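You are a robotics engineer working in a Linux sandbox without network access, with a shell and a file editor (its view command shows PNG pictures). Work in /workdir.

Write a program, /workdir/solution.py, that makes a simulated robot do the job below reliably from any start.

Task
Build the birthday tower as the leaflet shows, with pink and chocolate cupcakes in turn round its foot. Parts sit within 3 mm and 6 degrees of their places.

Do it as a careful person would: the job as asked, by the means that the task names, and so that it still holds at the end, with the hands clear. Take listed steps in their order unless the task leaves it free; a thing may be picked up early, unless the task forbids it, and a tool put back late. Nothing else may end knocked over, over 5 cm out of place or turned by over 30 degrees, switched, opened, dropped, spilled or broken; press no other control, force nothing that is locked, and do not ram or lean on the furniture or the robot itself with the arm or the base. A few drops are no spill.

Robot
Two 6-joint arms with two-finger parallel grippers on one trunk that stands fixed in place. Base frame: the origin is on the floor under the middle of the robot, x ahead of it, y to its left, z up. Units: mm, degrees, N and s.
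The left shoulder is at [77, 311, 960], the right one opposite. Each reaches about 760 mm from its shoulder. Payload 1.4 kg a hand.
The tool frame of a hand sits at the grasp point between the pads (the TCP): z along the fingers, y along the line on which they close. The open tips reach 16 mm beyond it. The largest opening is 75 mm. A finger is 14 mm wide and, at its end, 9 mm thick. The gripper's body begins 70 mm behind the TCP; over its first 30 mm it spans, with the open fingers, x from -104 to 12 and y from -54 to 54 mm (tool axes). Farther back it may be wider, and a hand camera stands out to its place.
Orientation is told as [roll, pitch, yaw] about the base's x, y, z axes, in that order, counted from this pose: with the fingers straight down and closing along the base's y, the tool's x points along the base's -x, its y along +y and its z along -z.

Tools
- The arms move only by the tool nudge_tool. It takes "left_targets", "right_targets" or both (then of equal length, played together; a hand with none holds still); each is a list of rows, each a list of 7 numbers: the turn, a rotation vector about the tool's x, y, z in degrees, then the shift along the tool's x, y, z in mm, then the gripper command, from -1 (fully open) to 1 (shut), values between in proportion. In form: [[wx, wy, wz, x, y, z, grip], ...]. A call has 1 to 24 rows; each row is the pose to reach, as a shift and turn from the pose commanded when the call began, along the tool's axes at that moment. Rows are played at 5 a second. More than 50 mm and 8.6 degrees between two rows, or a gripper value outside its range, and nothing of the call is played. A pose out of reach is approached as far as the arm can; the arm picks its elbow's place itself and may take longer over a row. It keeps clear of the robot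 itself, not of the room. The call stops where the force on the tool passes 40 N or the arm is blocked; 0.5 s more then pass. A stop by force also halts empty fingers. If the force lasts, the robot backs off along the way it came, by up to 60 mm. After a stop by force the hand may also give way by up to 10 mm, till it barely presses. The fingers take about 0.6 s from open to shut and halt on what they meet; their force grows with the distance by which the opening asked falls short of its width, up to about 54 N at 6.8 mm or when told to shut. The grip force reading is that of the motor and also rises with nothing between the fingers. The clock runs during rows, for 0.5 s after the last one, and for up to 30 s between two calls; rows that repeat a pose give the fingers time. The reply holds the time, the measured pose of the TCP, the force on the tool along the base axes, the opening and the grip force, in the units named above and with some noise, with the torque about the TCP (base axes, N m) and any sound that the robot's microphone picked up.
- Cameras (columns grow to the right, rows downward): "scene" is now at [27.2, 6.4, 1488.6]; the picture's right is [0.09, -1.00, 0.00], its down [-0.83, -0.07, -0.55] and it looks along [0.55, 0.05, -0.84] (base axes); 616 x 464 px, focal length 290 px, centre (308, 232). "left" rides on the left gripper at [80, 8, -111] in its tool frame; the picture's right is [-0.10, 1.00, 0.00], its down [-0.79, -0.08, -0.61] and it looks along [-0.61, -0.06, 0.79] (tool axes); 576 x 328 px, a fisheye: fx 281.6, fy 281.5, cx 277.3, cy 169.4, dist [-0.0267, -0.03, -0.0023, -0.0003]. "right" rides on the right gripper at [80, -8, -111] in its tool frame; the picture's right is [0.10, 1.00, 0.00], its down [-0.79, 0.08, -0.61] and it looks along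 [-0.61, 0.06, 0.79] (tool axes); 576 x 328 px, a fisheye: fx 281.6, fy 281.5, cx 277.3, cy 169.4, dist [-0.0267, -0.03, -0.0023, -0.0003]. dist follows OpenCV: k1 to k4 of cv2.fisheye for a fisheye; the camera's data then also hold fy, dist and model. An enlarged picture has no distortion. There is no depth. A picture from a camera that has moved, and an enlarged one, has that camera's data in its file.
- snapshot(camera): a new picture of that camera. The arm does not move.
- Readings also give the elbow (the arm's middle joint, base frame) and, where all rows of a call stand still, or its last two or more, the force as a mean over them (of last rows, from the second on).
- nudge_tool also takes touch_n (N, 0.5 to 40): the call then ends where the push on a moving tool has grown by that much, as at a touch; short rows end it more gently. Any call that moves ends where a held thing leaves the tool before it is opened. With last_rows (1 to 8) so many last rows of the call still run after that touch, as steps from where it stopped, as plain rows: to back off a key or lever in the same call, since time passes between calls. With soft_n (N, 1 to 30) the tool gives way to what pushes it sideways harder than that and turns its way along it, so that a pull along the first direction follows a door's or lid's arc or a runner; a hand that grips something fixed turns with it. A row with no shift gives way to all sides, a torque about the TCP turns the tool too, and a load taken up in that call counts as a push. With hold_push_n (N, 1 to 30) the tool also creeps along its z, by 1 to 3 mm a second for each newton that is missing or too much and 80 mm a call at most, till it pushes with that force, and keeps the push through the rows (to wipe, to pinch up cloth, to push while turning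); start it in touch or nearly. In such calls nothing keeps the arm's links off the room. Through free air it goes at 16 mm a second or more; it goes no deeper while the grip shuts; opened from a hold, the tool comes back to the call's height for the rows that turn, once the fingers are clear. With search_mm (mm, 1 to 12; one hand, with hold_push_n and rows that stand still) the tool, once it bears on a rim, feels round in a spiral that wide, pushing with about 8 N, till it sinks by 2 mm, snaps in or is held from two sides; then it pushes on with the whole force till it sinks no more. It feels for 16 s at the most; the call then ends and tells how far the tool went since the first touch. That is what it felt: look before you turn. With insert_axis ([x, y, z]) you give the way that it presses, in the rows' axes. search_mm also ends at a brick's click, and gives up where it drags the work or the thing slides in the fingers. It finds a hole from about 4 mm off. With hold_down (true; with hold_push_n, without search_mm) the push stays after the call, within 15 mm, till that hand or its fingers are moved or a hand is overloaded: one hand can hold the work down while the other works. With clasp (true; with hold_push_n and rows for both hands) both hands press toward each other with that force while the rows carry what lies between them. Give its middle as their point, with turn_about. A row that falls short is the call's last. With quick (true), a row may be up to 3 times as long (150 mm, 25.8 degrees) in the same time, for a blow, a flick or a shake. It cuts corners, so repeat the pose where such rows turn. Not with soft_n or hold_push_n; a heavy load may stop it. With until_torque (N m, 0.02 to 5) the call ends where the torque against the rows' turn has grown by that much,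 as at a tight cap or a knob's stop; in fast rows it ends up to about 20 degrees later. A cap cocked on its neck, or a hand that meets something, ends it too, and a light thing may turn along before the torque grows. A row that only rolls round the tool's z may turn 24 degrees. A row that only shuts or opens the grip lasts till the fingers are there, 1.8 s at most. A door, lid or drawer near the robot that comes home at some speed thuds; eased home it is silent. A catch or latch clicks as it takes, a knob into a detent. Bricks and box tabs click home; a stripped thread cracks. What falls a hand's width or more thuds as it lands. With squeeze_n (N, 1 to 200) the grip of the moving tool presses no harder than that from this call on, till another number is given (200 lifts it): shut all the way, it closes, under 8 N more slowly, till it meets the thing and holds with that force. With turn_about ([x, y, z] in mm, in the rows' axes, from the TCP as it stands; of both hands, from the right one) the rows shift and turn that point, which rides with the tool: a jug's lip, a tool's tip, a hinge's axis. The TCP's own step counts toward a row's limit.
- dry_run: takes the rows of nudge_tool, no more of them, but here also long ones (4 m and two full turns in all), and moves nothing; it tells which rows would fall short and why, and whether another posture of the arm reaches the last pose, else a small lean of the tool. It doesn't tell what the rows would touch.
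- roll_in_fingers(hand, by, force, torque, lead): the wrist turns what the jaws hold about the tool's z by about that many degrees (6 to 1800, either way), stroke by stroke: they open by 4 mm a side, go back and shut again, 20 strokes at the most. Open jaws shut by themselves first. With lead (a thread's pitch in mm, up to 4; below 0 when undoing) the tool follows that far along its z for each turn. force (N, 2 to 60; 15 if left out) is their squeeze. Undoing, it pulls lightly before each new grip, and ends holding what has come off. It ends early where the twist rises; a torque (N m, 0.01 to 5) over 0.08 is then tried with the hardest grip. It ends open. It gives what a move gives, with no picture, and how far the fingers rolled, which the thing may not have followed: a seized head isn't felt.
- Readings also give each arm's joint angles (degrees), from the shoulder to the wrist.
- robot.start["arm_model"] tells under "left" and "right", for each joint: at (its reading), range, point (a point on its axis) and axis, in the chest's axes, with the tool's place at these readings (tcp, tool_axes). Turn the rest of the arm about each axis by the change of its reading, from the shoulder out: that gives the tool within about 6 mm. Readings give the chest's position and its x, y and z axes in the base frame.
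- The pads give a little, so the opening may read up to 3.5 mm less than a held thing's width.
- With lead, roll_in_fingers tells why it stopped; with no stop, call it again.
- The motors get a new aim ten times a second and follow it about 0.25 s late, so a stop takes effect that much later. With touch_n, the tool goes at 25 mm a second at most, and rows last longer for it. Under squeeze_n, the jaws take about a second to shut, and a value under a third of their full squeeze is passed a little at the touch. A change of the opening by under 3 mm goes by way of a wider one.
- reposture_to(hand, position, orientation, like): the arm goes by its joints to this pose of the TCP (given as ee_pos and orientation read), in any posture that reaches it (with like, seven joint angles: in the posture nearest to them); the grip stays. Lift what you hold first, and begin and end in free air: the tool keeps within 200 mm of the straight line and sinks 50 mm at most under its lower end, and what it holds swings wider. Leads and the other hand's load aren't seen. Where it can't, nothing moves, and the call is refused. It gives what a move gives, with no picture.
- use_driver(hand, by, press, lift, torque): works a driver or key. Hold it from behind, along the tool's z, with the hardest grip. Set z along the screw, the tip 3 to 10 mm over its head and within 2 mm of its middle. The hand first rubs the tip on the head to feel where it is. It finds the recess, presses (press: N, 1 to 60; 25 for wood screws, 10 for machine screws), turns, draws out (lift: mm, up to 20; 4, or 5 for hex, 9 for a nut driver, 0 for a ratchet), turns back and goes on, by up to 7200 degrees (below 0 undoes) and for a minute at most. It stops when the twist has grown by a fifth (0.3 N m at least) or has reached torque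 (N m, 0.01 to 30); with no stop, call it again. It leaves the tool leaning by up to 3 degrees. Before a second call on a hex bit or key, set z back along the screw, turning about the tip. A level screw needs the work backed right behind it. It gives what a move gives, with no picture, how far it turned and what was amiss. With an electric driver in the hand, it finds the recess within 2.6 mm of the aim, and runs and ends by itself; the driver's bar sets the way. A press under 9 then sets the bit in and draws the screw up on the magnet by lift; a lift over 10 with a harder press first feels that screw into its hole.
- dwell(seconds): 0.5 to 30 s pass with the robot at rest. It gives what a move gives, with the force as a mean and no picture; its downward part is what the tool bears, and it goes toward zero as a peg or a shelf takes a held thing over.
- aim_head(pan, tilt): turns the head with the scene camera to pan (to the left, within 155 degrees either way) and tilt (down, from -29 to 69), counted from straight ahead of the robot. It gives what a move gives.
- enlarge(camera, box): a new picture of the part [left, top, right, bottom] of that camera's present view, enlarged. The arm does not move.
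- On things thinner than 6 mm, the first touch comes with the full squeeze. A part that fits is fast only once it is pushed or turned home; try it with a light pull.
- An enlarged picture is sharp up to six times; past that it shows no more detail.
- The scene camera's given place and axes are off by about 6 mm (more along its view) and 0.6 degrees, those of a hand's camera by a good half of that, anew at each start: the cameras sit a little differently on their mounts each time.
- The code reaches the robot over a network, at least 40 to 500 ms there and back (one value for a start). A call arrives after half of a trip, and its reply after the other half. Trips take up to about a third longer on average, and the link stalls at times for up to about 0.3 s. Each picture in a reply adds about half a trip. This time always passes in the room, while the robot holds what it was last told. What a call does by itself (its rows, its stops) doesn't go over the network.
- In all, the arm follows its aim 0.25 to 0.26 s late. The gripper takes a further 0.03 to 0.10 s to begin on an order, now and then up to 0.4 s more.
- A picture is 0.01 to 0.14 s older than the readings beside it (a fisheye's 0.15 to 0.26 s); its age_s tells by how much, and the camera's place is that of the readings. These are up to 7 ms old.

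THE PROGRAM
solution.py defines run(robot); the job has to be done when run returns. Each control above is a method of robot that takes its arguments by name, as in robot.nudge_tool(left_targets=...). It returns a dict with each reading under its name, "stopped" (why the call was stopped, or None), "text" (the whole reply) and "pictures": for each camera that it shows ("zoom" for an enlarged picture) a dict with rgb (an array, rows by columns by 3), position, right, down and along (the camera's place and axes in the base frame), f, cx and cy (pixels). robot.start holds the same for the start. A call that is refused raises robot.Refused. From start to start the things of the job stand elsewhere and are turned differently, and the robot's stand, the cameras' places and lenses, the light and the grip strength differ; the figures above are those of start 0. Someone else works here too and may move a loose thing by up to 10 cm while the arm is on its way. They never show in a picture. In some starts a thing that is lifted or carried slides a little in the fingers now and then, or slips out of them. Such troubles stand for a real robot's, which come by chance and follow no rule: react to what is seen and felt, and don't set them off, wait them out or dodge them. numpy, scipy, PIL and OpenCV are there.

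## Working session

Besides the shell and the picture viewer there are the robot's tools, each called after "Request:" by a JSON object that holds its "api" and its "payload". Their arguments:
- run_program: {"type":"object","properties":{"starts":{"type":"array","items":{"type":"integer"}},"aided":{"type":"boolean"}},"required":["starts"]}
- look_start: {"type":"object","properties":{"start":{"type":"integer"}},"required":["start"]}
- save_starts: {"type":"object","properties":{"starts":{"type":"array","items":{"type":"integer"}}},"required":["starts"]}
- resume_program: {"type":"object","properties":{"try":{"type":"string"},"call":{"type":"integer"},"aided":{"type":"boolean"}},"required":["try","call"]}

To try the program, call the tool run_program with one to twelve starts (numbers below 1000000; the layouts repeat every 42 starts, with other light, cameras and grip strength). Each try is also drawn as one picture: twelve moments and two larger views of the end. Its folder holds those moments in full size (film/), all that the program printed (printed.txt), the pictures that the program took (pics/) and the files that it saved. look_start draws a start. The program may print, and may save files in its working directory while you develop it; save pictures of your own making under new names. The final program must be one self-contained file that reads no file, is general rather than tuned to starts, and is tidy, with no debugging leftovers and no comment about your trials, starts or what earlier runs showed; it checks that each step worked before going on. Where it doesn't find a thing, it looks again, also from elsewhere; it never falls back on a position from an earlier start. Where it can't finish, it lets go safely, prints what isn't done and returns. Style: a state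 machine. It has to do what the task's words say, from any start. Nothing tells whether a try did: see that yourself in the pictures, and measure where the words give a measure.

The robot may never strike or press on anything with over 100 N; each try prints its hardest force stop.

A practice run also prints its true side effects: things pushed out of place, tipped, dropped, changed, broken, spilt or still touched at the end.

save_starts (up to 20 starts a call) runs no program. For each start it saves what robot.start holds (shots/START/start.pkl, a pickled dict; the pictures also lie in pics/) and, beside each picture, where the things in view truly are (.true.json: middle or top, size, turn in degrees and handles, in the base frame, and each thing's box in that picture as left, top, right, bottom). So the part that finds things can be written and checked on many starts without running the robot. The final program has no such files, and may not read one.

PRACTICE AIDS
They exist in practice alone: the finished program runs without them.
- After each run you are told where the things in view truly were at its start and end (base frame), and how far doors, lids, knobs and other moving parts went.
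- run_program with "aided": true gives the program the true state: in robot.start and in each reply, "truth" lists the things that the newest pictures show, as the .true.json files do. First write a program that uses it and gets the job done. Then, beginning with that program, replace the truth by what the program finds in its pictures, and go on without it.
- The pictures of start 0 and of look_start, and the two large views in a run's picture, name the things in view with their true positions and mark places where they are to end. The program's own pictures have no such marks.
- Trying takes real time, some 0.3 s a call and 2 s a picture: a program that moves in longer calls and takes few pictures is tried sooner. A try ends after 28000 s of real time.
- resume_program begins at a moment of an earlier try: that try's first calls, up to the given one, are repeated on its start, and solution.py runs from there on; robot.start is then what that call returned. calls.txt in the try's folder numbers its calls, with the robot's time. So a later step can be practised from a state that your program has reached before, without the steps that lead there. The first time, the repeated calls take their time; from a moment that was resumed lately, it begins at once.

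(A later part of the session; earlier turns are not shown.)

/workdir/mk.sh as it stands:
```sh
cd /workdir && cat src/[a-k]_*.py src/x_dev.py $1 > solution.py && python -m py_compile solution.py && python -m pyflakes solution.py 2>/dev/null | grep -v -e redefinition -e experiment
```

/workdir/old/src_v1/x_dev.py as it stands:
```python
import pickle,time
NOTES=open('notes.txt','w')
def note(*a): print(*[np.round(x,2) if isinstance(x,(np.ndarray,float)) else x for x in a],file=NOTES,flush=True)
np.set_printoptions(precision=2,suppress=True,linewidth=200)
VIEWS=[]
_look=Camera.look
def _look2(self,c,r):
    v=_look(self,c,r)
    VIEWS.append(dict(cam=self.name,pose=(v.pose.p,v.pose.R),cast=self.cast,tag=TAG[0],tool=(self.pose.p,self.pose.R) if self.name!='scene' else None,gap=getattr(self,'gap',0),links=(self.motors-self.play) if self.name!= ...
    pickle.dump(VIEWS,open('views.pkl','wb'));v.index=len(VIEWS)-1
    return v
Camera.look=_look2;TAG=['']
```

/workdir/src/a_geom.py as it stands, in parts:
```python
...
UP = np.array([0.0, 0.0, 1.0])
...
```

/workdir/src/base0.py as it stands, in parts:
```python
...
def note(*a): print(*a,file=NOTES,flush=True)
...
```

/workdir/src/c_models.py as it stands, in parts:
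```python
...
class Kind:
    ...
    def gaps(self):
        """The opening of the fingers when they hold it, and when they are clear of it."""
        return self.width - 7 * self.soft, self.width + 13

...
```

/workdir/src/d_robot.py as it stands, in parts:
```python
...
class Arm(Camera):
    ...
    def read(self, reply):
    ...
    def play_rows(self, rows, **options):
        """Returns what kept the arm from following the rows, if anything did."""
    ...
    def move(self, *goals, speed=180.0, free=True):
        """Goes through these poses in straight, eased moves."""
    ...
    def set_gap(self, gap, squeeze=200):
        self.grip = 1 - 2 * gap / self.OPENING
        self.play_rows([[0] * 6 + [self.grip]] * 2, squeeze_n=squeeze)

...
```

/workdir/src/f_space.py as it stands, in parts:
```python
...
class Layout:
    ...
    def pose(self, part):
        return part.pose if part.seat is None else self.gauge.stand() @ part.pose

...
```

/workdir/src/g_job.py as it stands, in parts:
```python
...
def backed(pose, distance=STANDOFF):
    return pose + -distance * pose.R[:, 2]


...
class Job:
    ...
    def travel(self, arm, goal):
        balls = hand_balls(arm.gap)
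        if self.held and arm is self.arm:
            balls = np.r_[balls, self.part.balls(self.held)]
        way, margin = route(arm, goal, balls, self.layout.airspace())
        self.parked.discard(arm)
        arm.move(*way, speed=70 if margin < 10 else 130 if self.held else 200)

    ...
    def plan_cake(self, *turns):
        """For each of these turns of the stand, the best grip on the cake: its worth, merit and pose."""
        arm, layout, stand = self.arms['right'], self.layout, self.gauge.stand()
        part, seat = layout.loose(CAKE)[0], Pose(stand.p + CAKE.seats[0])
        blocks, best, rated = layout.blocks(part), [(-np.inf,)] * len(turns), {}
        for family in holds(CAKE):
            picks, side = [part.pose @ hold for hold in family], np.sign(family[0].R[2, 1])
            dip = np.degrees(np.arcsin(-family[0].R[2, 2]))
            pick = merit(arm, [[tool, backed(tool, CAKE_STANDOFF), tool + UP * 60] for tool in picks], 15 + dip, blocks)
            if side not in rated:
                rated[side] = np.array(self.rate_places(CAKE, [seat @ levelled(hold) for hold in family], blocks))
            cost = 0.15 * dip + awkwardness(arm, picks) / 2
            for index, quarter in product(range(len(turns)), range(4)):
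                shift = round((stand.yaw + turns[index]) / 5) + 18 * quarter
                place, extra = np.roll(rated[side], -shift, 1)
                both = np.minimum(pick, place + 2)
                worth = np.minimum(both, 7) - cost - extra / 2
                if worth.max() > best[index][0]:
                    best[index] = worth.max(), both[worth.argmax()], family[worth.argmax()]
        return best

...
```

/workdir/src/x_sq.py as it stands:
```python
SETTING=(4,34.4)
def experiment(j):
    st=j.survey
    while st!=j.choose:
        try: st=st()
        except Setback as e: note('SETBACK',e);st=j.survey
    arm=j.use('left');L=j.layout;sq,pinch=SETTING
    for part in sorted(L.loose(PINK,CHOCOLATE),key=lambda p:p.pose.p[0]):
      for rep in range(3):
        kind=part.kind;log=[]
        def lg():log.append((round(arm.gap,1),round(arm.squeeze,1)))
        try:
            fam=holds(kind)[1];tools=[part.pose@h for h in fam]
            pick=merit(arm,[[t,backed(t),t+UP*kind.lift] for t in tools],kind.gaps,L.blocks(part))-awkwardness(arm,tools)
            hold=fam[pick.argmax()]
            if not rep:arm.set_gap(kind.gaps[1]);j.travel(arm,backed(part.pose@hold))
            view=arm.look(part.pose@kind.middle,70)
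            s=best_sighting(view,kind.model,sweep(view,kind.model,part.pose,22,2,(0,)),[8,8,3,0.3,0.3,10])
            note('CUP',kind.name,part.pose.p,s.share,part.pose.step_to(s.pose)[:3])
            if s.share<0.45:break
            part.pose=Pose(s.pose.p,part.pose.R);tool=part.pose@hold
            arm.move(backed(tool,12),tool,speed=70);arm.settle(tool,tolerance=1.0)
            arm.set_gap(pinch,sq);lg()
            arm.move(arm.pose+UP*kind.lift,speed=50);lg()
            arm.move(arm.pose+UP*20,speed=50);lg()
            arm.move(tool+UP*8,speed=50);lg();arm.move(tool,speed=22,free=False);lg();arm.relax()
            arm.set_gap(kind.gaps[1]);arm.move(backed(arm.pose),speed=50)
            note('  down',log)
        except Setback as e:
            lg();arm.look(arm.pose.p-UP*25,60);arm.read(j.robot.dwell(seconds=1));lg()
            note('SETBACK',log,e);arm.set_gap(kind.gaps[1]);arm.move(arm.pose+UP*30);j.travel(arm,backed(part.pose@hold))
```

Request:
{"api": "run_program", "payload": {"starts": [9,43,45,55]}}

```text
start 9: the program crashed; ended at 467 s after 275 calls; force stops 0; side effects: none; picture: runs/046_start9/film.png
truly, at the start (base frame, mm): blue tower stand middle [563.0, -50.0, 759.0], turned 8.0 degrees; pink cupcake middle [455.0, 315.0, 769.0], turned 79.0 degrees; chocolate cupcake middle [450.0, 226.0, 769.0], turned -31.0 degrees; pink cupcake middle [537.0, 208.0, 769.0], turned 86.0 degrees; chocolate cupcake middle [543.0, 305.0, 769.0], turned 78.0 degrees; pink cupcake middle [623.0, 298.0, 769.0], turned 82.0 degrees; chocolate cupcake middle [612.0, 198.0, 769.0], turned -133.0 degrees; pink cupcake middle [699.0, 264.0, 769.0], turned -86.0 degrees; chocolate cupcake middle [688.0, 187.0, 769.0], turned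 -39.0 degrees; gold pillar middle [499.0, -249.0, 809.0], turned -78.0 degrees; striped candle middle [450.0, -260.0, 786.0], turned -78.0 degrees; gold pillar middle [509.0, -296.0, 809.0], turned -78.0 degrees; striped candle middle [460.0, -307.0, 786.0], turned -78.0 degrees; gold pillar middle [519.0, -343.0, 809.0], turned -78.0 degrees; striped candle middle [470.0, -354.0, 786.0], turned -78.0 degrees; gold pillar middle [529.0, -390.0, 809.0], turned -78.0 degrees
truly, at the end (base frame, mm): blue tower stand middle [563.0, -50.0, 759.0], turned 8.0 degrees; pink cupcake middle [455.0, 315.0, 769.0], turned 77.0 degrees; chocolate cupcake middle [451.0, 227.0, 769.0], turned -31.0 degrees; pink cupcake middle [538.0, 209.0, 769.0], turned 86.0 degrees; chocolate cupcake middle [547.0, 307.0, 769.0], turned 77.0 degrees; pink cupcake middle [625.0, 298.0, 769.0], turned 80.0 degrees; chocolate cupcake middle [624.0, 195.0, 769.0], turned -133.0 degrees; pink cupcake middle [699.0, 264.0, 769.0], turned -86.0 degrees; chocolate cupcake middle [687.0, 187.0, 769.0], turned -39.0 degrees; gold pillar middle [499.0, -249.0, 809.0], turned -78.0 degrees; striped candle middle [450.0, -260.0, 786.0], turned -78.0 degrees; gold pillar middle [509.0, -296.0, 809.0], turned -78.0 degrees; striped candle middle [460.0, -307.0, 786.0], turned -78.0 degrees; gold pillar middle [519.0, -343.0, 809.0], turned -78.0 degrees; striped candle middle [470.0, -354.0, 786.0], turned -78.0 degrees; gold pillar middle [529.0, -390.0, 809.0], turned -78.0 degrees
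Traceback (most recent call last):
  File "solution.py", line 2039, in experiment
    if not rep:arm.set_gap(kind.gaps[1]);j.travel(arm,backed(part.pose@hold))
                                         ~~~~~~~~^^^^^^^^^^^^^^^^^^^^^^^^^^^^
  File "solution.py", line 1318, in travel
    way, margin = route(arm, goal, balls, self.layout.airspace())
                  ~~~~~^^^^^^^^^^^^^^^^^^^^^^^^^^^^^^^^^^^^^^^^^^
  File "solution.py", line 1068, in route
    raise Setback(f'the {arm.name} arm finds no clear way')
<run_path>.Setback: the left arm finds no clear way

During handling of the above exception, another exception occurred:

Traceback (most recent call last):
  File "solution.py", line 2019, in run
    if 'experiment' in globals():experiment(JOB[0])
                                 ~~~~~~~~~~^^^^^^^^
  File "solution.py", line 2054, in experiment
    note('SETBACK',log,e);arm.set_gap(kind.gaps[1]);arm.move(arm.pose+UP*30);j.travel(arm,backed(part.pose@hold))
                                                                             ~~~~~~~~^^^^^^^^^^^^^^^^^^^^^^^^^^^^
  File "solution.py", line 1318, in travel
    way, margin = route(arm, goal, balls, self.layout.airspace())
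                  ~~~~~^^^^^^^^^^^^^^^^^^^^^^^^^^^^^^^^^^^^^^^^^^
  File "solution.py", line 1068, in route
    raise Setback(f'the {arm.name} arm finds no clear way')
<run_path>.Setback: the left arm finds no clear way

start 43: the program ran to its end; ended at 527 s after 296 calls; force stops 0; side effects: none; picture: runs/046_start43/film.png
truly, at the start (base frame, mm): blue tower stand middle [373.0, -45.0, 759.0], turned -13.0 degrees; pink cupcake middle [317.0, 284.0, 769.0], turned -3.0 degrees; chocolate cupcake middle [313.0, 206.0, 769.0], turned 44.0 degrees; pink cupcake middle [389.0, 202.0, 769.0], turned 91.0 degrees; chocolate cupcake middle [393.0, 279.0, 769.0], turned 138.0 degrees; pink cupcake middle [469.0, 275.0, 769.0], turned -175.0 degrees; chocolate cupcake middle [459.0, 172.0, 769.0], turned -101.0 degrees; pink cupcake middle [549.0, 288.0, 769.0], turned 37.0 degrees; chocolate cupcake middle [541.0, 193.0, 769.0], turned -34.0 degrees; gold pillar middle [366.0, -261.0, 809.0], turned -100.0 degrees; striped candle middle [317.0, -252.0, 786.0], turned -100.0 degrees; gold pillar middle [358.0, -308.0, 809.0], turned -100.0 degrees; striped candle middle [309.0, -300.0, 786.0], turned -100.0 degrees; gold pillar middle [350.0, -355.0, 809.0], turned -100.0 degrees; striped candle middle [301.0, -347.0, 786.0], turned -100.0 degrees; gold pillar middle [342.0, -403.0, 809.0], turned -100.0 degrees
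truly, at the end (base frame, mm): blue tower stand middle [373.0, -45.0, 759.0], turned -13.0 degrees; pink cupcake middle [315.0, 283.0, 769.0], turned -2.0 degrees; chocolate cupcake middle [347.0, 237.0, 769.0], turned 42.0 degrees; pink cupcake middle [389.0, 202.0, 769.0], turned 90.0 degrees; chocolate cupcake middle [391.0, 279.0, 769.0], turned 136.0 degrees; pink cupcake middle [470.0, 277.0, 769.0], turned -175.0 degrees; chocolate cupcake middle [458.0, 171.0, 769.0], turned -99.0 degrees; pink cupcake middle [551.0, 290.0, 769.0], turned 37.0 degrees; chocolate cupcake middle [538.0, 196.0, 769.0], turned -33.0 degrees; gold pillar middle [366.0, -261.0, 809.0], turned -100.0 degrees; striped candle middle [317.0, -252.0, 786.0], turned -100.0 degrees; gold pillar middle [358.0, -308.0, 809.0], turned -100.0 degrees; striped candle middle [309.0, -300.0, 786.0], turned -100.0 degrees; gold pillar middle [350.0, -355.0, 809.0], turned -100.0 degrees; striped candle middle [301.0, -347.0, 786.0], turned -100.0 degrees; gold pillar middle [342.0, -403.0, 809.0], turned -100.0 degrees

start 45: the program crashed; ended at 443 s after 269 calls; force stops 0; side effects: tw cupcake1 broken; picture: runs/046_start45/film.png
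truly, at the start (base frame, mm): blue tower stand middle [496.0, -82.0, 759.0], turned 86.0 degrees; pink cupcake middle [378.0, 236.0, 769.0], turned 150.0 degrees; chocolate cupcake middle [410.0, 138.0, 769.0], turned 52.0 degrees; pink cupcake middle [486.0, 144.0, 769.0], turned 99.0 degrees; chocolate cupcake middle [480.0, 222.0, 769.0], turned 146.0 degrees; pink cupcake middle [555.0, 228.0, 769.0], turned -167.0 degrees; chocolate cupcake middle [563.0, 125.0, 769.0], turned -156.0 degrees; pink cupcake middle [639.0, 247.0, 769.0], turned -56.0 degrees; chocolate cupcake middle [641.0, 132.0, 769.0], turned -178.0 degrees; gold pillar middle [406.0, -294.0, 809.0], turned -94.0 degrees; striped candle middle [356.0, -291.0, 786.0], turned -94.0 degrees; gold pillar middle [403.0, -342.0, 809.0], turned -94.0 degrees; striped candle middle [353.0, -338.0, 786.0], turned -94.0 degrees; gold pillar middle [399.0, -390.0, 809.0], turned -94.0 degrees; striped candle middle [349.0, -386.0, 786.0], turned -94.0 degrees; gold pillar middle [396.0, -438.0, 809.0], turned -94.0 degrees
truly, at the end (base frame, mm): blue tower stand middle [496.0, -82.0, 759.0], turned 86.0 degrees; pink cupcake middle [378.0, 238.0, 769.0], turned 151.0 degrees; chocolate cupcake middle [408.0, 138.0, 769.0], turned 53.0 degrees; pink cupcake middle [483.0, 147.0, 769.0], turned 99.0 degrees; chocolate cupcake middle [478.0, 225.0, 769.0], turned 146.0 degrees; pink cupcake middle [564.0, 228.0, 769.0], turned -168.0 degrees; chocolate cupcake middle [559.0, 127.0, 769.0], turned -157.0 degrees; pink cupcake middle [626.0, 252.0, 769.0], turned -55.0 degrees; chocolate cupcake middle [641.0, 134.0, 769.0], turned -178.0 degrees; gold pillar middle [406.0, -294.0, 809.0], turned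 -94.0 degrees; striped candle middle [356.0, -291.0, 786.0], turned -94.0 degrees; gold pillar middle [403.0, -342.0, 809.0], turned -94.0 degrees; striped candle middle [353.0, -338.0, 786.0], turned -94.0 degrees; gold pillar middle [399.0, -390.0, 809.0], turned -94.0 degrees; striped candle middle [349.0, -386.0, 786.0], turned -94.0 degrees; gold pillar middle [396.0, -438.0, 809.0], turned -94.0 degrees
Traceback (most recent call last):
  File "solution.py", line 2048, in experiment
    arm.move(arm.pose+UP*20,speed=50);lg()
    ~~~~~~~~^^^^^^^^^^^^^^^^^^^^^^^^^
  File "solution.py", line 835, in move
    raise Setback(f'the {self.name} arm cannot reach there')
<run_path>.Setback: the left arm cannot reach there

During handling of the above exception, another exception occurred:

Traceback (most recent call last):
  File "solution.py", line 2019, in run
    if 'experiment' in globals():experiment(JOB[0])
                                 ~~~~~~~~~~^^^^^^^^
  File "solution.py", line 2054, in experiment
    note('SETBACK',log,e);arm.set_gap(kind.gaps[1]);arm.move(arm.pose+UP*30);j.travel(arm,backed(part.pose@hold))
                                                    ~~~~~~~~^^^^^^^^^^^^^^^^
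  File "solution.py", line 835, in move
    raise Setback(f'the {self.name} arm cannot reach there')
<run_path>.Setback: the left arm cannot reach there

start 55: the program ran to its end; ended at 516 s after 315 calls; force stops 0; side effects: tw cupcake6 broken; picture: runs/046_start55/film.png
truly, at the start (base frame, mm): blue tower stand middle [452.0, -115.0, 759.0], turned -95.0 degrees; pink cupcake middle [367.0, 233.0, 769.0], turned 0.0 degrees; chocolate cupcake middle [366.0, 155.0, 769.0], turned 47.0 degrees; pink cupcake middle [442.0, 155.0, 769.0], turned 94.0 degrees; chocolate cupcake middle [443.0, 233.0, 769.0], turned 141.0 degrees; pink cupcake middle [519.0, 233.0, 769.0], turned -172.0 degrees; chocolate cupcake middle [518.0, 155.0, 769.0], turned -125.0 degrees; pink cupcake middle [595.0, 259.0, 769.0], turned -42.0 degrees; chocolate cupcake middle [594.0, 154.0, 769.0], turned -31.0 degrees; gold pillar middle [387.0, -294.0, 809.0], turned -93.0 degrees; striped candle middle [337.0, -292.0, 786.0], turned -93.0 degrees; gold pillar middle [385.0, -342.0, 809.0], turned -93.0 degrees; striped candle middle [335.0, -340.0, 786.0], turned -93.0 degrees; gold pillar middle [382.0, -390.0, 809.0], turned -93.0 degrees; striped candle middle [332.0, -387.0, 786.0], turned -93.0 degrees; gold pillar middle [380.0, -438.0, 809.0], turned -93.0 degrees
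truly, at the end (base frame, mm): blue tower stand middle [452.0, -115.0, 759.0], turned -95.0 degrees; pink cupcake middle [371.0, 233.0, 769.0], turned 0.0 degrees; chocolate cupcake middle [367.0, 155.0, 769.0], turned 47.0 degrees; pink cupcake middle [449.0, 151.0, 769.0], turned 93.0 degrees; chocolate cupcake middle [444.0, 231.0, 769.0], turned 142.0 degrees; pink cupcake middle [562.0, 199.0, 769.0], turned -168.0 degrees; chocolate cupcake middle [531.0, 151.0, 769.0], turned -122.0 degrees; pink cupcake middle [603.0, 260.0, 769.0], turned -43.0 degrees; chocolate cupcake middle [595.0, 155.0, 769.0], turned -29.0 degrees; gold pillar middle [387.0, -294.0, 809.0], turned -93.0 degrees; striped candle middle [337.0, -292.0, 786.0], turned -93.0 degrees; gold pillar middle [385.0, -342.0, 809.0], turned -93.0 degrees; striped candle middle [335.0, -340.0, 786.0], turned -93.0 degrees; gold pillar middle [382.0, -390.0, 809.0], turned -93.0 degrees; striped candle middle [332.0, -387.0, 786.0], turned -93.0 degrees; gold pillar middle [380.0, -438.0, 809.0], turned -93.0 degrees
```

```bash
cd /workdir; for s in 9 43 45 55; do echo == $s; grep -E "CUP|down|SETBACK" runs/046_start$s/notes.txt | sed -e 's/CUP \([a-z]*\) cupcake .*\] \([01]\.[0-9]*\) .*/\1 \2/' -e 's/the left arm was held up: //' | tr -d '(),' | cut -c1-120 | paste - - ; done
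```

```text
== 9
47 107 chocolate 0.97	57 124   down [40.0 7.8 37.8 4.1 37.8 3.3 37.8 3.8 37.8 3.5]
58 124 chocolate 1.0	68 141   down [38.7 2.7 38.7 3.2 38.7 3.1 38.7 3.1 38.7 3.0]
69 141 chocolate 1.0	80 160   down [38.5 2.6 38.5 2.3 38.5 2.2 38.5 2.4 38.5 3.2]
83 164 pink 0.76	93 182   down [39.8 11.4 38.2 3.5 38.2 3.2 38.2 3.5 38.2 3.4]
94 182 pink 0.8	104 199   down [39.1 2.1 39.1 2.8 39.1 3.1 39.1 2.5 39.1 2.6]
105 199 pink 0.8	116 218   down [40.5 7.9 38.2 3.8 38.2 3.5 38.2 3.1 38.2 3.4]
119 221 pink 0.69	129 239   down [39.3 2.4 39.3 3.0 39.2 2.9 38.9 3.3 38.9 2.6]
130 239 pink 0.64	140 257   down [38.3 4.0 38.3 3.4 38.3 3.9 38.3 3.8 38.3 3.4]
141 257 pink 0.69	152 276   down [38.9 3.1 38.9 3.0 38.9 2.9 38.9 3.1 38.9 2.4]
155 279 chocolate 1.0	165 297   down [39.0 3.0 39.1 2.8 39.1 2.8 39.1 3.6 39.1 3.0]
166 297 chocolate 0.98	177 316   down [39.3 3.1 39.3 2.8 39.3 3.0 39.3 2.8 39.3 2.9]
178 316 chocolate 1.0	190 335   down [39.2 2.5 39.2 3.0 39.2 3.0 39.2 2.5 39.2 2.4]
193 339 chocolate 0.83	203 356   down [40.6 5.7 39.9 2.5 39.9 2.9 39.9 2.5 39.9 2.6]
204 356 chocolate 0.91	214 375   down [40.0 6.4 39.4 2.6 39.4 3.1 39.4 2.7 39.4 3.0]
215 375 chocolate 0.83	226 393   down [39.7 3.5 39.5 2.9 39.5 2.8 39.5 3.3 39.5 3.3]
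229 397 pink 0.67	246 424   down [38.9 3.0 38.5 3.8 38.5 3.4 38.5 3.8 38.5 3.6]
247 424 pink 0.74	258 442   down [39.2 7.9 38.6 4.0 38.6 3.9 38.6 3.1 38.6 3.8]
259 442 pink 0.69	270 461   down [39.6 2.6 39.6 3.2 39.6 2.6 39.6 2.8 39.6 3.0]
273 465 SETBACK [58.3 0.2 58.3 0.0] the left arm finds no clear way	    note'SETBACK'loge;arm.set_gapkind.gaps[1];arm.movearm.pose+UP*30;j.travelarmbackedpart.pose@hold
== 43
47 112 chocolate 0.3	50 116 pink 0.8
61 136   down [41.8 9.3 39.5 3.4 39.5 3.6 39.5 3.0 39.5 2.7]	62 136 pink 0.8
72 154   down [40.0 3.9 38.0 4.6 38.0 4.3 38.0 4.4 38.0 4.6]	73 154 pink 0.81
85 175   down [40.8 10.6 39.5 3.4 39.5 3.4 39.5 3.1 39.5 2.8]	88 179 pink 0.8
97 195   down [39.3 3.0 39.3 2.3 39.3 2.4 39.3 2.4 39.3 2.7]	98 195 pink 0.77
109 215   down [38.9 2.9 38.9 2.4 38.9 2.8 38.9 2.8 38.9 2.7]	110 215 pink 0.73
120 234   down [39.8 2.3 36.7 4.5 36.7 4.5 36.7 4.9 36.7 4.9]	123 237 chocolate 1.0
133 255   down [41.5 1.7 38.3 3.4 38.3 3.3 38.3 3.7 38.3 4.3]	134 255 chocolate 1.0
144 273   down [39.9 6.1 38.8 3.0 38.8 3.2 39.0 2.5 39.0 2.9]	145 273 chocolate 1.0
155 292   down [41.4 12.0 38.6 2.9 38.6 3.5 38.6 3.3 38.6 3.1]	158 296 chocolate 0.9
167 313   down [39.0 2.5 38.8 3.3 38.8 3.0 38.8 3.3 38.8 3.0]	168 313 chocolate 0.9
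178 332   down [39.2 3.2 36.4 9.8 35.7 6.1 35.7 5.7 35.7 5.9]	179 332 chocolate 0.88
189 350   down [38.5 10.2 37.2 3.7 37.2 3.7 37.2 3.2 37.2 3.6]	192 354 pink 0.84
202 372   down [40.2 2.3 40.2 2.6 40.2 2.8 40.2 1.9 40.2 2.6]	203 372 pink 0.86
213 390   down [39.6 3.6 40.0 3.0 40.0 2.4 40.0 3.4 40.0 2.5]	214 390 pink 0.86
224 408   down [37.6 6.4 37.3 4.9 37.3 4.9 37.3 4.8 37.3 5.0]	227 412 chocolate 1.0
236 428   down [39.6 3.0 39.6 2.6 39.6 2.8 39.6 2.6 39.5 2.8]	237 428 chocolate 0.98
247 447   down [40.0 2.9 36.9 4.6 36.9 5.0 36.9 4.3 36.9 5.0]	248 447 chocolate 1.0
259 467   down [38.5 3.1 38.2 3.4 38.2 3.4 38.2 3.4 38.2 3.4]	262 471 pink 0.81
272 488   down [40.5 2.7 40.4 2.5 40.4 3.0 40.4 2.2 40.4 2.6]	273 488 pink 0.83
285 509   down [39.6 3.9 39.4 2.9 39.4 2.9 39.4 2.7 39.4 2.7]	286 509 pink 0.84
296 527   down [40.4 2.8 36.7 5.6 36.7 6.0 36.7 5.5 36.7 5.8]	
== 45
48 105 pink 0.81	57 121   down [38.2 12.3 36.8 5.2 36.8 5.2 36.8 5.0 36.8 5.5]
58 121 pink 0.83	68 139   down [39.5 1.9 36.0 6.5 36.0 6.1 36.0 6.2 36.0 6.5]
69 139 pink 0.79	79 156   down [38.7 3.2 38.7 2.8 38.7 2.9 38.7 2.9 38.7 2.9]
82 159 chocolate 0.95	91 175   down [39.3 2.9 35.7 4.7 35.7 4.5 35.7 4.7 35.7 4.8]
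92 175 chocolate 0.98	102 193   down [36.9 3.7 36.8 3.2 36.8 3.3 36.8 3.9 36.8 4.0]
103 193 chocolate 1.0	109 201 SETBACK [38.6 2.0 34.1 0.0 34.2 1.1] stopped in row 5 left hand: the held thing left the tool; the commanded pos
115 209 chocolate 1.0	125 225   down [39.2 3.4 39.2 3.0 39.2 3.0 39.2 2.9 39.2 3.0]
126 225 chocolate 1.0	136 243   down [39.4 3.7 39.4 3.2 39.4 3.3 39.4 2.9 39.4 3.2]
137 243 chocolate 1.0	147 259   down [39.5 3.2 39.5 2.5 39.5 2.9 39.5 2.8 39.5 2.9]
150 263 pink 0.71	159 278   down [40.7 2.6 36.6 5.9 36.6 6.9 36.6 6.5 36.6 7.2]
160 278 pink 0.67	171 296   down [40.2 2.8 37.0 6.2 37.0 6.2 37.0 5.9 37.0 6.5]
172 296 pink 0.66	182 313   down [40.7 9.1 39.2 3.1 39.2 2.9 39.2 3.0 39.2 3.1]
185 316 pink 0.83	195 334   down [39.3 3.2 39.3 3.2 39.3 2.9 39.3 2.5 39.3 2.9]
196 334 pink 0.84	206 350   down [39.7 2.8 39.7 3.1 39.7 2.8 39.7 3.0 39.7 2.1]
207 350 pink 0.84	218 368   down [40.2 2.2 36.4 6.0 36.4 6.9 36.4 6.3 36.4 6.7]
221 372 chocolate 0.93	232 389   down [39.7 4.2 39.5 2.9 39.5 2.4 39.5 2.8 39.5 2.6]
233 389 chocolate 0.95	244 407   down [39.9 4.8 39.3 2.4 39.3 3.0 39.3 2.2 39.3 2.5]
245 407 chocolate 0.98	255 424   down [39.1 3.1 35.4 4.9 35.5 4.8 35.5 4.9 35.5 5.3]
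258 428 pink 0.81	268 442 SETBACK [39.3 2.8 39.2 3.0 39.2 3.0 39.2 2.3] the left arm cannot reach there
    note'SETBACK'loge;arm.set_gapkind.gaps[1];arm.movearm.pose+UP*30;j.travelarmbackedpart.pose@hold	
== 55
48 104 pink 0.84	59 123   down [38.7 3.1 38.7 3.5 38.7 2.5 38.7 2.7 38.7 3.1]
60 123 pink 0.81	71 142   down [39.2 2.3 36.4 5.6 36.4 5.1 36.4 5.5 36.4 5.8]
72 142 pink 0.83	82 160   down [38.4 3.6 38.2 2.3 38.2 3.2 38.2 3.8 38.2 3.4]
85 163 chocolate 0.97	95 180   down [40.3 2.4 36.2 6.6 36.2 6.3 36.2 6.2 36.2 6.6]
96 180 chocolate 0.91	106 197   down [39.5 3.0 39.5 3.0 39.5 3.1 39.5 3.1 39.5 2.8]
107 197 chocolate 0.91	118 216   down [39.4 2.9 39.4 3.3 39.4 3.2 39.4 2.3 39.4 3.1]
121 219 pink 0.73	131 236   down [40.0 3.0 40.0 2.3 40.0 3.3 40.0 2.7 40.0 2.6]
132 236 pink 0.7	143 255   down [39.5 3.4 37.6 5.1 37.6 4.7 37.6 4.7 37.6 5.3]
144 255 pink 0.7	155 273   down [39.5 4.5 39.4 3.3 39.4 3.3 39.4 3.9 39.4 3.2]
158 276 chocolate 1.0	170 296   down [39.1 3.7 39.3 3.1 39.3 2.6 39.3 3.0 39.3 2.8]
171 296 chocolate 1.0	181 314   down [41.6 7.4 39.5 3.2 39.5 3.0 39.5 3.0 39.5 2.7]
182 314 chocolate 1.0	192 331   down [39.7 3.3 39.7 3.1 39.7 3.0 39.7 2.5 39.7 2.6]
195 334 chocolate 0.98	206 352   down [39.3 2.1 39.3 2.5 39.3 2.9 39.3 3.1 39.3 2.7]
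207 352 chocolate 0.95	218 371   down [39.1 3.0 37.9 3.6 38.0 3.4 38.0 3.9 38.0 3.7]
219 371 chocolate 0.93	230 390   down [38.7 2.5 38.7 2.8 38.7 3.1 38.7 3.3 38.7 3.0]
233 393 pink 0.09	236 396 chocolate 0.95
245 413   down [39.3 2.3 38.3 2.9 38.3 3.2 38.3 3.9 38.3 3.4]	246 413 chocolate 0.98
260 435   down [38.9 3.4 38.9 3.2 38.9 2.8 38.9 3.1 38.9 2.9]	261 435 chocolate 0.98
272 454   down [38.8 3.1 38.8 2.8 38.8 2.9 38.8 2.6 38.8 3.1]	275 457 pink 0.77
288 475 SETBACK [58.6 0.1 58.6 0.1] the left hand does not come to rest in its place	292 480 pink 0.83
301 493 SETBACK [35.8 15.7 38.4 0.1 34.5 0.8] stopped in row 2 left hand: the held thing left the tool; the commanded po	305 498 pink 0.69
315 516   down [36.3 9.7 35.3 4.2 35.3 3.7 35.3 4.1 35.3 3.9]	
```

```bash
cd /workdir; python - <<'EOF'
s=open('src/x_sq.py').read()
s=s.replace("SETTING=(4,34.4)","SETTING=(200,36.0)")
s=s.replace("arm.set_gap(pinch,sq);lg()","arm.grip=1-2*pinch/75;arm.play_rows([[0]*6+[1-2*g/75] for g in (pinch+10.5,pinch+7,pinch+3.5,pinch,pinch)],squeeze_n=200);lg()")
s=s.replace("note('SETBACK',log,e);arm.set_gap(kind.gaps[1]);arm.move(arm.pose+UP*30);j.travel(arm,backed(part.pose@hold))",
"note('SETBACK',log,e);arm.set_gap(kind.gaps[1])\n            with suppress(Setback):arm.move(arm.pose+UP*30)\n            break")
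s=s.replace("key=lambda p:p.pose.p[0]):","key=lambda p:p.pose.p[0])[:6]:").replace("range(3)","range(4)")
open('src/x_sq.py','w').write(s)
EOF
sh mk.sh src/x_sq.py; echo
```

```text
(no output)
```

Request:
{"api": "run_program", "payload": {"starts": [9,43,45,55]}}

```text
start 9: the program ran to its end; ended at 387 s after 225 calls; force stops 0; side effects: tw cupcake0 broken; tw cupcake1 broken; tw cupcake2 broken; tw cupcake3 broken; tw cupcake4 broken; tw cupcake5 broken; picture: runs/047_start9/film.png
truly, at the start (base frame, mm): blue tower stand middle [563.0, -50.0, 759.0], turned 8.0 degrees; pink cupcake middle [455.0, 315.0, 769.0], turned 79.0 degrees; chocolate cupcake middle [450.0, 226.0, 769.0], turned -31.0 degrees; pink cupcake middle [537.0, 208.0, 769.0], turned 86.0 degrees; chocolate cupcake middle [543.0, 305.0, 769.0], turned 78.0 degrees; pink cupcake middle [623.0, 298.0, 769.0], turned 82.0 degrees; chocolate cupcake middle [612.0, 198.0, 769.0], turned -133.0 degrees; pink cupcake middle [699.0, 264.0, 769.0], turned -86.0 degrees; chocolate cupcake middle [688.0, 187.0, 769.0], turned -39.0 degrees; gold pillar middle [499.0, -249.0, 809.0], turned -78.0 degrees; striped candle middle [450.0, -260.0, 786.0], turned -78.0 degrees; gold pillar middle [509.0, -296.0, 809.0], turned -78.0 degrees; striped candle middle [460.0, -307.0, 786.0], turned -78.0 degrees; gold pillar middle [519.0, -343.0, 809.0], turned -78.0 degrees; striped candle middle [470.0, -354.0, 786.0], turned -78.0 degrees; gold pillar middle [529.0, -390.0, 809.0], turned -78.0 degrees
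truly, at the end (base frame, mm): blue tower stand middle [563.0, -50.0, 759.0], turned 8.0 degrees; pink cupcake middle [452.0, 318.0, 773.0], turned 79.0 degrees; chocolate cupcake middle [461.0, 229.0, 769.0], turned -28.0 degrees; pink cupcake middle [535.0, 211.0, 769.0], turned 85.0 degrees; chocolate cupcake middle [545.0, 314.0, 769.0], turned 74.0 degrees; pink cupcake middle [620.0, 297.0, 769.0], turned 80.0 degrees; chocolate cupcake middle [606.0, 200.0, 769.0], turned -137.0 degrees; pink cupcake middle [697.0, 263.0, 769.0], turned -87.0 degrees; chocolate cupcake middle [685.0, 186.0, 769.0], turned -40.0 degrees; gold pillar middle [499.0, -249.0, 809.0], turned -78.0 degrees; striped candle middle [450.0, -260.0, 786.0], turned -78.0 degrees; gold pillar middle [509.0, -296.0, 809.0], turned -78.0 degrees; striped candle middle [460.0, -307.0, 786.0], turned -78.0 degrees; gold pillar middle [519.0, -343.0, 809.0], turned -78.0 degrees; striped candle middle [470.0, -354.0, 786.0], turned -78.0 degrees; gold pillar middle [529.0, -390.0, 809.0], turned -78.0 degrees

start 43: the program ran to its end; ended at 445 s after 250 calls; force stops 0; side effects: tw cupcake0 broken; tw cupcake2 broken; tw cupcake3 broken; tw cupcake5 broken; picture: runs/047_start43/film.png
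truly, at the start (base frame, mm): blue tower stand middle [373.0, -45.0, 759.0], turned -13.0 degrees; pink cupcake middle [317.0, 284.0, 769.0], turned -3.0 degrees; chocolate cupcake middle [313.0, 206.0, 769.0], turned 44.0 degrees; pink cupcake middle [389.0, 202.0, 769.0], turned 91.0 degrees; chocolate cupcake middle [393.0, 279.0, 769.0], turned 138.0 degrees; pink cupcake middle [469.0, 275.0, 769.0], turned -175.0 degrees; chocolate cupcake middle [459.0, 172.0, 769.0], turned -101.0 degrees; pink cupcake middle [549.0, 288.0, 769.0], turned 37.0 degrees; chocolate cupcake middle [541.0, 193.0, 769.0], turned -34.0 degrees; gold pillar middle [366.0, -261.0, 809.0], turned -100.0 degrees; striped candle middle [317.0, -252.0, 786.0], turned -100.0 degrees; gold pillar middle [358.0, -308.0, 809.0], turned -100.0 degrees; striped candle middle [309.0, -300.0, 786.0], turned -100.0 degrees; gold pillar middle [350.0, -355.0, 809.0], turned -100.0 degrees; striped candle middle [301.0, -347.0, 786.0], turned -100.0 degrees; gold pillar middle [342.0, -403.0, 809.0], turned -100.0 degrees
truly, at the end (base frame, mm): blue tower stand middle [373.0, -45.0, 759.0], turned -13.0 degrees; pink cupcake middle [316.0, 282.0, 769.0], turned -3.0 degrees; chocolate cupcake middle [311.0, 206.0, 769.0], turned 44.0 degrees; pink cupcake middle [388.0, 202.0, 769.0], turned 90.0 degrees; chocolate cupcake middle [390.0, 288.0, 769.0], turned 132.0 degrees; pink cupcake middle [463.0, 276.0, 769.0], turned -174.0 degrees; chocolate cupcake middle [467.0, 170.0, 769.0], turned -97.0 degrees; pink cupcake middle [549.0, 288.0, 769.0], turned 37.0 degrees; chocolate cupcake middle [541.0, 193.0, 769.0], turned -34.0 degrees; gold pillar middle [366.0, -261.0, 809.0], turned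 -100.0 degrees; striped candle middle [317.0, -252.0, 786.0], turned -100.0 degrees; gold pillar middle [358.0, -308.0, 809.0], turned -100.0 degrees; striped candle middle [309.0, -300.0, 786.0], turned -100.0 degrees; gold pillar middle [350.0, -355.0, 809.0], turned -100.0 degrees; striped candle middle [301.0, -347.0, 786.0], turned -100.0 degrees; gold pillar middle [342.0, -403.0, 809.0], turned -100.0 degrees

start 45: the program ran to its end; ended at 386 s after 230 calls; force stops 0; side effects: tw cupcake0 broken; tw cupcake1 broken; tw cupcake2 broken; tw cupcake4 broken; tw cupcake5 broken; picture: runs/047_start45/film.png
truly, at the start (base frame, mm): blue tower stand middle [496.0, -82.0, 759.0], turned 86.0 degrees; pink cupcake middle [378.0, 236.0, 769.0], turned 150.0 degrees; chocolate cupcake middle [410.0, 138.0, 769.0], turned 52.0 degrees; pink cupcake middle [486.0, 144.0, 769.0], turned 99.0 degrees; chocolate cupcake middle [480.0, 222.0, 769.0], turned 146.0 degrees; pink cupcake middle [555.0, 228.0, 769.0], turned -167.0 degrees; chocolate cupcake middle [563.0, 125.0, 769.0], turned -156.0 degrees; pink cupcake middle [639.0, 247.0, 769.0], turned -56.0 degrees; chocolate cupcake middle [641.0, 132.0, 769.0], turned -178.0 degrees; gold pillar middle [406.0, -294.0, 809.0], turned -94.0 degrees; striped candle middle [356.0, -291.0, 786.0], turned -94.0 degrees; gold pillar middle [403.0, -342.0, 809.0], turned -94.0 degrees; striped candle middle [353.0, -338.0, 786.0], turned -94.0 degrees; gold pillar middle [399.0, -390.0, 809.0], turned -94.0 degrees; striped candle middle [349.0, -386.0, 786.0], turned -94.0 degrees; gold pillar middle [396.0, -438.0, 809.0], turned -94.0 degrees
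truly, at the end (base frame, mm): blue tower stand middle [496.0, -82.0, 759.0], turned 86.0 degrees; pink cupcake middle [378.0, 243.0, 773.0], turned 150.0 degrees; chocolate cupcake middle [413.0, 145.0, 769.0], turned 53.0 degrees; pink cupcake middle [488.0, 151.0, 769.0], turned 99.0 degrees; chocolate cupcake middle [500.0, 225.0, 769.0], turned 146.0 degrees; pink cupcake middle [555.0, 231.0, 769.0], turned -170.0 degrees; chocolate cupcake middle [568.0, 133.0, 769.0], turned -156.0 degrees; pink cupcake middle [640.0, 253.0, 769.0], turned -56.0 degrees; chocolate cupcake middle [642.0, 138.0, 769.0], turned -178.0 degrees; gold pillar middle [406.0, -294.0, 809.0], turned -94.0 degrees; striped candle middle [356.0, -291.0, 786.0], turned -94.0 degrees; gold pillar middle [403.0, -342.0, 809.0], turned -94.0 degrees; striped candle middle [353.0, -338.0, 786.0], turned -94.0 degrees; gold pillar middle [399.0, -390.0, 809.0], turned -94.0 degrees; striped candle middle [349.0, -386.0, 786.0], turned -94.0 degrees; gold pillar middle [396.0, -438.0, 809.0], turned -94.0 degrees

start 55: the program ran to its end; ended at 544 s after 327 calls; force stops 0; side effects: tw cupcake0 broken; picture: runs/047_start55/film.png
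truly, at the start (base frame, mm): blue tower stand middle [452.0, -115.0, 759.0], turned -95.0 degrees; pink cupcake middle [367.0, 233.0, 769.0], turned 0.0 degrees; chocolate cupcake middle [366.0, 155.0, 769.0], turned 47.0 degrees; pink cupcake middle [442.0, 155.0, 769.0], turned 94.0 degrees; chocolate cupcake middle [443.0, 233.0, 769.0], turned 141.0 degrees; pink cupcake middle [519.0, 233.0, 769.0], turned -172.0 degrees; chocolate cupcake middle [518.0, 155.0, 769.0], turned -125.0 degrees; pink cupcake middle [595.0, 259.0, 769.0], turned -42.0 degrees; chocolate cupcake middle [594.0, 154.0, 769.0], turned -31.0 degrees; gold pillar middle [387.0, -294.0, 809.0], turned -93.0 degrees; striped candle middle [337.0, -292.0, 786.0], turned -93.0 degrees; gold pillar middle [385.0, -342.0, 809.0], turned -93.0 degrees; striped candle middle [335.0, -340.0, 786.0], turned -93.0 degrees; gold pillar middle [382.0, -390.0, 809.0], turned -93.0 degrees; striped candle middle [332.0, -387.0, 786.0], turned -93.0 degrees; gold pillar middle [380.0, -438.0, 809.0], turned -93.0 degrees
truly, at the end (base frame, mm): blue tower stand middle [452.0, -115.0, 759.0], turned -95.0 degrees; pink cupcake middle [365.0, 235.0, 769.0], turned 1.0 degrees; chocolate cupcake middle [362.0, 157.0, 769.0], turned 49.0 degrees; pink cupcake middle [445.0, 154.0, 769.0], turned 94.0 degrees; chocolate cupcake middle [441.0, 233.0, 769.0], turned 143.0 degrees; pink cupcake middle [518.0, 234.0, 769.0], turned -173.0 degrees; chocolate cupcake middle [519.0, 154.0, 769.0], turned -125.0 degrees; pink cupcake middle [595.0, 259.0, 769.0], turned -42.0 degrees; chocolate cupcake middle [594.0, 154.0, 769.0], turned -31.0 degrees; gold pillar middle [387.0, -294.0, 809.0], turned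 -93.0 degrees; striped candle middle [337.0, -292.0, 786.0], turned -93.0 degrees; gold pillar middle [385.0, -342.0, 809.0], turned -93.0 degrees; striped candle middle [335.0, -340.0, 786.0], turned -93.0 degrees; gold pillar middle [382.0, -390.0, 809.0], turned -93.0 degrees; striped candle middle [332.0, -387.0, 786.0], turned -93.0 degrees; gold pillar middle [380.0, -438.0, 809.0], turned -93.0 degrees
```

```bash
cd /workdir; for s in 9 43 45 55; do echo == $s; grep -E "CUP|down|SETBACK" runs/047_start$s/notes.txt | sed -e 's/CUP \([a-z]*\) cupcake .*\] \([01]\.[0-9]*\) .*/\1 \2/' -e 's/the left arm was held up: //' | tr -d '(),' | cut -c1-90 | paste - - ; done; grep TEXT runs/047_start9/notes.txt | head -5
```

```text
== 9
47 111 chocolate 0.98	56 127   down [36.2 0.0 36.3 1.2 36.3 0.6 36.3 1.1 36.3 0.1]
57 127 chocolate 0.66	67 146   down [38.6 0.2 36.4 0.0 36.4 0.1 36.3 0.9 36.3 1.3]
68 146 chocolate 0.6	78 163   down [39.2 0.0 35.6 1.1 35.6 0.7 35.6 1.5 35.9 0.8]
79 163 chocolate 0.62	89 181   down [36.0 0.7 36.0 0.5 36.0 0.6 36.0 0.7 36.0 0.7]
92 185 pink 0.79	102 203   down [38.4 0.7 35.9 0.0 35.9 0.2 36.3 0.2 36.4 1.7]
103 203 pink 0.77	113 222   down [36.2 0.1 36.3 0.4 36.3 0.3 36.3 0.7 34.5 3.5]
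114 222 pink 0.49	127 239 SETBACK [58.2 0.1 58.3 0.0] the left hand does not come to rest in its place
132 246 pink 0.66	139 256 SETBACK [38.0 5.4 36.4 0.1 36.3 1.3] stopped in row 2 left hand: the held thing le
144 262 chocolate 1.0	154 280   down [35.4 1.1 36.1 2.1 36.1 1.5 36.1 1.1 36.1 1.0]
155 280 chocolate 0.72	162 290 SETBACK [39.3 0.0 39.5 0.0 34.7 2.3] stopped in row 2 left hand: the held thing le
167 297 chocolate 0.86	176 313   down [36.6 5.8 36.6 5.7 36.6 5.5 36.6 5.7 36.6 5.6]
177 313 chocolate 0.86	188 332   down [35.9 0.7 35.9 1.1 35.9 1.4 35.9 1.3 35.9 1.2]
189 332 chocolate 0.47	200 351   down [39.1 0.2 35.9 1.3 35.9 0.8 35.9 1.1 35.9 1.3]
201 351 chocolate 0.67	209 362 SETBACK [39.0 0.0 39.4 0.1 36.2 0.5] stopped in row 2 left hand: the held thing le
214 369 pink 0.69	224 387   down [36.3 0.1 36.4 0.6 36.4 1.0 36.4 0.4 36.4 0.6]
225 387 pink 0.4	
== 43
47 118 chocolate 0.91	58 137   down [39.6 0.4 36.4 5.2 36.4 4.9 36.4 5.1 36.4 5.2]
59 137 chocolate 0.93	65 146 SETBACK [39.1 1.1 38.5 13.6 36.7 4.3] stopped in row 2 left hand: the held thing le
70 153 pink 0.86	80 171   down [36.0 1.3 35.9 1.9 35.9 1.3 35.9 0.7 35.9 0.9]
81 171 pink 0.63	92 191   down [39.0 0.1 36.4 1.7 36.4 1.4 36.4 1.6 36.4 1.1]
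93 191 pink 0.57	99 200 SETBACK [39.1 0.0 36.1 0.1 35.6 2.1] stopped in row 3 left hand: the held thing lef
104 207 pink 0.74	115 227   down [37.5 5.8 37.2 5.2 37.2 5.2 37.2 5.1 37.2 4.9]
116 227 pink 0.71	126 245   down [35.9 0.7 35.9 1.5 35.9 1.5 35.9 1.1 35.9 0.8]
127 245 pink 0.44	130 249 chocolate 0.98
140 267   down [35.8 1.0 36.2 1.2 36.2 1.6 36.2 1.3 36.2 1.8]	141 267 chocolate 0.69
151 286   down [35.7 1.0 35.7 1.9 35.7 2.1 35.7 2.2 35.4 1.4]	152 286 chocolate 0.67
163 306   down [36.1 1.7 36.1 1.2 36.1 1.7 36.1 1.1 35.8 1.0]	164 306 chocolate 0.67
170 314 SETBACK [35.9 1.3 35.8 0.8 35.8 1.2] stopped in row 1 left hand: the held thing le	175 321 chocolate 0.93
185 340   down [38.4 0.7 35.5 0.0 35.5 0.0 36.0 2.5 36.2 2.7]	186 340 chocolate 0.86
196 358   down [39.1 0.1 36.1 2.6 36.1 2.1 36.1 2.1 36.1 2.2]	197 358 chocolate 0.71
203 367 SETBACK [39.5 0.0 36.1 2.5 35.9 2.3] stopped in row 2 left hand: the held thing le	208 374 pink 0.87
218 392   down [39.3 0.2 36.5 4.3 36.5 5.3 36.5 4.4 36.5 4.8]	219 392 pink 0.84
228 408   down [38.8 0.6 36.5 4.4 36.5 4.4 36.5 4.3 36.5 4.6]	229 408 pink 0.87
239 426   down [38.8 0.4 36.1 4.4 36.1 4.8 36.1 4.6 36.1 4.7]	240 426 pink 0.87
250 445   down [39.1 1.6 36.2 4.4 36.2 4.5 36.2 4.5 36.2 4.9]	
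== 45
48 110 pink 0.79	57 126   down [35.7 1.0 35.8 1.6 35.8 1.7 35.8 1.0 35.7 0.1]
58 126 pink 0.6	70 146   down [35.9 0.6 35.9 1.0 35.9 0.7 35.9 1.3 35.9 1.1]
71 146 pink 0.63	84 163 SETBACK [57.8 0.0 57.8 0.1] the left hand does not come to rest in its place
89 170 chocolate 0.95	99 188   down [38.8 0.6 35.6 0.2 35.6 0.0 36.2 1.8 35.8 1.0]
100 188 chocolate 0.66	110 205   down [38.9 0.1 36.0 1.3 36.0 1.7 36.0 0.6 36.2 1.6]
111 205 chocolate 0.69	121 223   down [39.1 0.0 35.8 0.1 35.8 0.0 36.0 1.8 35.8 1.4]
122 223 chocolate 0.6	132 240   down [36.2 1.3 36.2 0.5 36.2 1.0 36.2 1.2 36.2 1.5]
135 244 chocolate 1.0	144 260 SETBACK [39.2 0.2 35.6 0.0 35.6 0.0 35.7 0.2 35.7 0.4 35.7 0.7] out of reach
149 267 pink 0.7	155 275 SETBACK [39.5 0.8 36.2 1.2 36.3 1.5] stopped in row 3 left hand: the held thing le
160 281 pink 0.81	171 299   down [36.3 0.1 35.5 2.0 35.5 1.8 35.5 1.3 35.5 1.3]
172 299 pink 0.66	179 308 SETBACK [36.4 1.3 36.4 0.8 36.4 1.4] stopped in row 2 left hand: the held thing le
184 313 chocolate 0.97	194 330   down [38.9 0.1 36.2 1.2 36.2 1.6 36.2 1.9 36.1 1.2]
195 330 chocolate 0.67	206 349   down [36.2 0.1 36.1 0.4 36.1 1.1 36.1 0.8 36.1 1.2]
207 349 chocolate 0.66	218 367   down [36.5 2.7 36.1 1.3 36.1 1.1 36.1 0.9 36.2 1.1]
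219 367 chocolate 0.69	230 386   down [36.6 1.1 36.3 1.2 36.3 1.0 36.3 1.1 36.3 0.6]
== 55
48 107 pink 0.81	58 124   down [37.9 10.0 37.0 4.7 37.0 4.8 37.0 4.5 37.0 5.0]
59 124 pink 0.81	69 142   down [39.1 14.7 36.8 4.4 36.8 4.3 36.8 4.5 36.8 4.7]
70 142 pink 0.74	80 160   down [39.0 1.1 36.6 5.7 36.6 5.3 36.6 5.2 36.6 5.4]
81 160 pink 0.73	91 177   down [35.9 0.1 36.0 1.3 36.0 0.6 36.0 1.2 36.0 0.7]
94 180 chocolate 0.86	103 196   down [36.1 7.2 36.1 6.6 36.1 6.1 36.1 6.8 36.1 6.8]
104 196 chocolate 0.97	114 213   down [36.3 5.7 36.3 5.9 36.3 6.0 36.3 6.1 36.3 5.8]
115 213 chocolate 0.97	125 231   down [36.7 5.8 36.7 5.4 36.7 5.4 36.7 5.9 36.7 5.8]
126 231 chocolate 0.97	136 248   down [36.4 5.8 36.4 6.0 36.4 5.4 36.4 5.4 36.4 5.6]
139 251 pink 0.73	150 269   down [36.9 6.4 36.9 6.2 36.9 6.0 36.9 6.4 36.9 6.5]
151 269 pink 0.73	161 286   down [36.5 6.6 36.5 6.5 36.5 7.0 36.5 6.8 36.5 6.4]
162 286 pink 0.69	172 303   down [36.6 6.0 36.6 6.3 36.6 6.2 36.6 6.1 36.6 6.4]
173 303 pink 0.7	183 320   down [36.5 6.5 36.5 6.8 36.5 6.3 36.5 6.4 36.5 6.9]
186 324 chocolate 1.0	197 342   down [36.4 6.4 38.5 0.6 36.3 5.9 36.3 6.7 36.3 6.5]
198 342 chocolate 1.0	210 362   down [39.1 1.6 36.9 5.0 36.9 5.1 36.9 4.9 36.9 4.8]
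211 362 chocolate 1.0	221 380   down [36.7 5.2 36.7 6.0 36.7 4.9 36.7 5.0 36.7 5.3]
222 380 chocolate 1.0	232 397   down [37.5 8.5 37.0 5.3 37.0 4.9 37.0 4.9 37.0 5.1]
235 400 chocolate 0.97	245 418   down [39.5 2.0 36.7 5.1 36.7 4.8 36.7 5.4 36.7 4.9]
246 418 chocolate 0.95	256 434   down [36.0 5.6 36.0 5.6 36.0 5.6 36.0 5.9 36.0 5.8]
257 434 chocolate 0.97	267 452   down [36.4 6.0 36.4 5.7 36.4 5.9 36.4 6.1 36.4 5.7]
268 452 chocolate 0.93	279 470   down [36.5 5.8 36.5 5.5 36.5 5.7 36.5 5.7 36.5 5.4]
282 474 pink 0.81	292 491   down [39.2 1.0 36.6 5.8 36.6 5.4 36.6 5.5 36.6 5.8]
293 491 pink 0.79	305 510   down [38.8 14.2 37.3 4.8 37.3 4.5 37.3 4.3 37.3 4.5]
306 510 pink 0.79	316 527   down [36.3 5.6 37.1 9.2 36.2 5.2 36.2 5.8 36.2 5.2]
317 527 pink 0.8	327 544   down [39.2 1.1 36.8 5.3 36.8 5.0 36.8 5.5 36.8 5.1]
49 115 TEXT stopped in row 5 (left hand): the held thing left the tool; the commanded pose is now the measured one
60 133 TEXT stopped in row 5 (left hand): the held thing left the tool; the commanded pose is now the measured one
71 152 TEXT stopped in row 5 (left hand): the held thing left the tool; the commanded pose is now the measured one
82 169 TEXT stopped in row 5 (left hand): the held thing left the tool; the commanded pose is now the measured one
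95 190 TEXT stopped in row 5 (left hand): the held thing left the tool; the commanded pose is now the measured one
```

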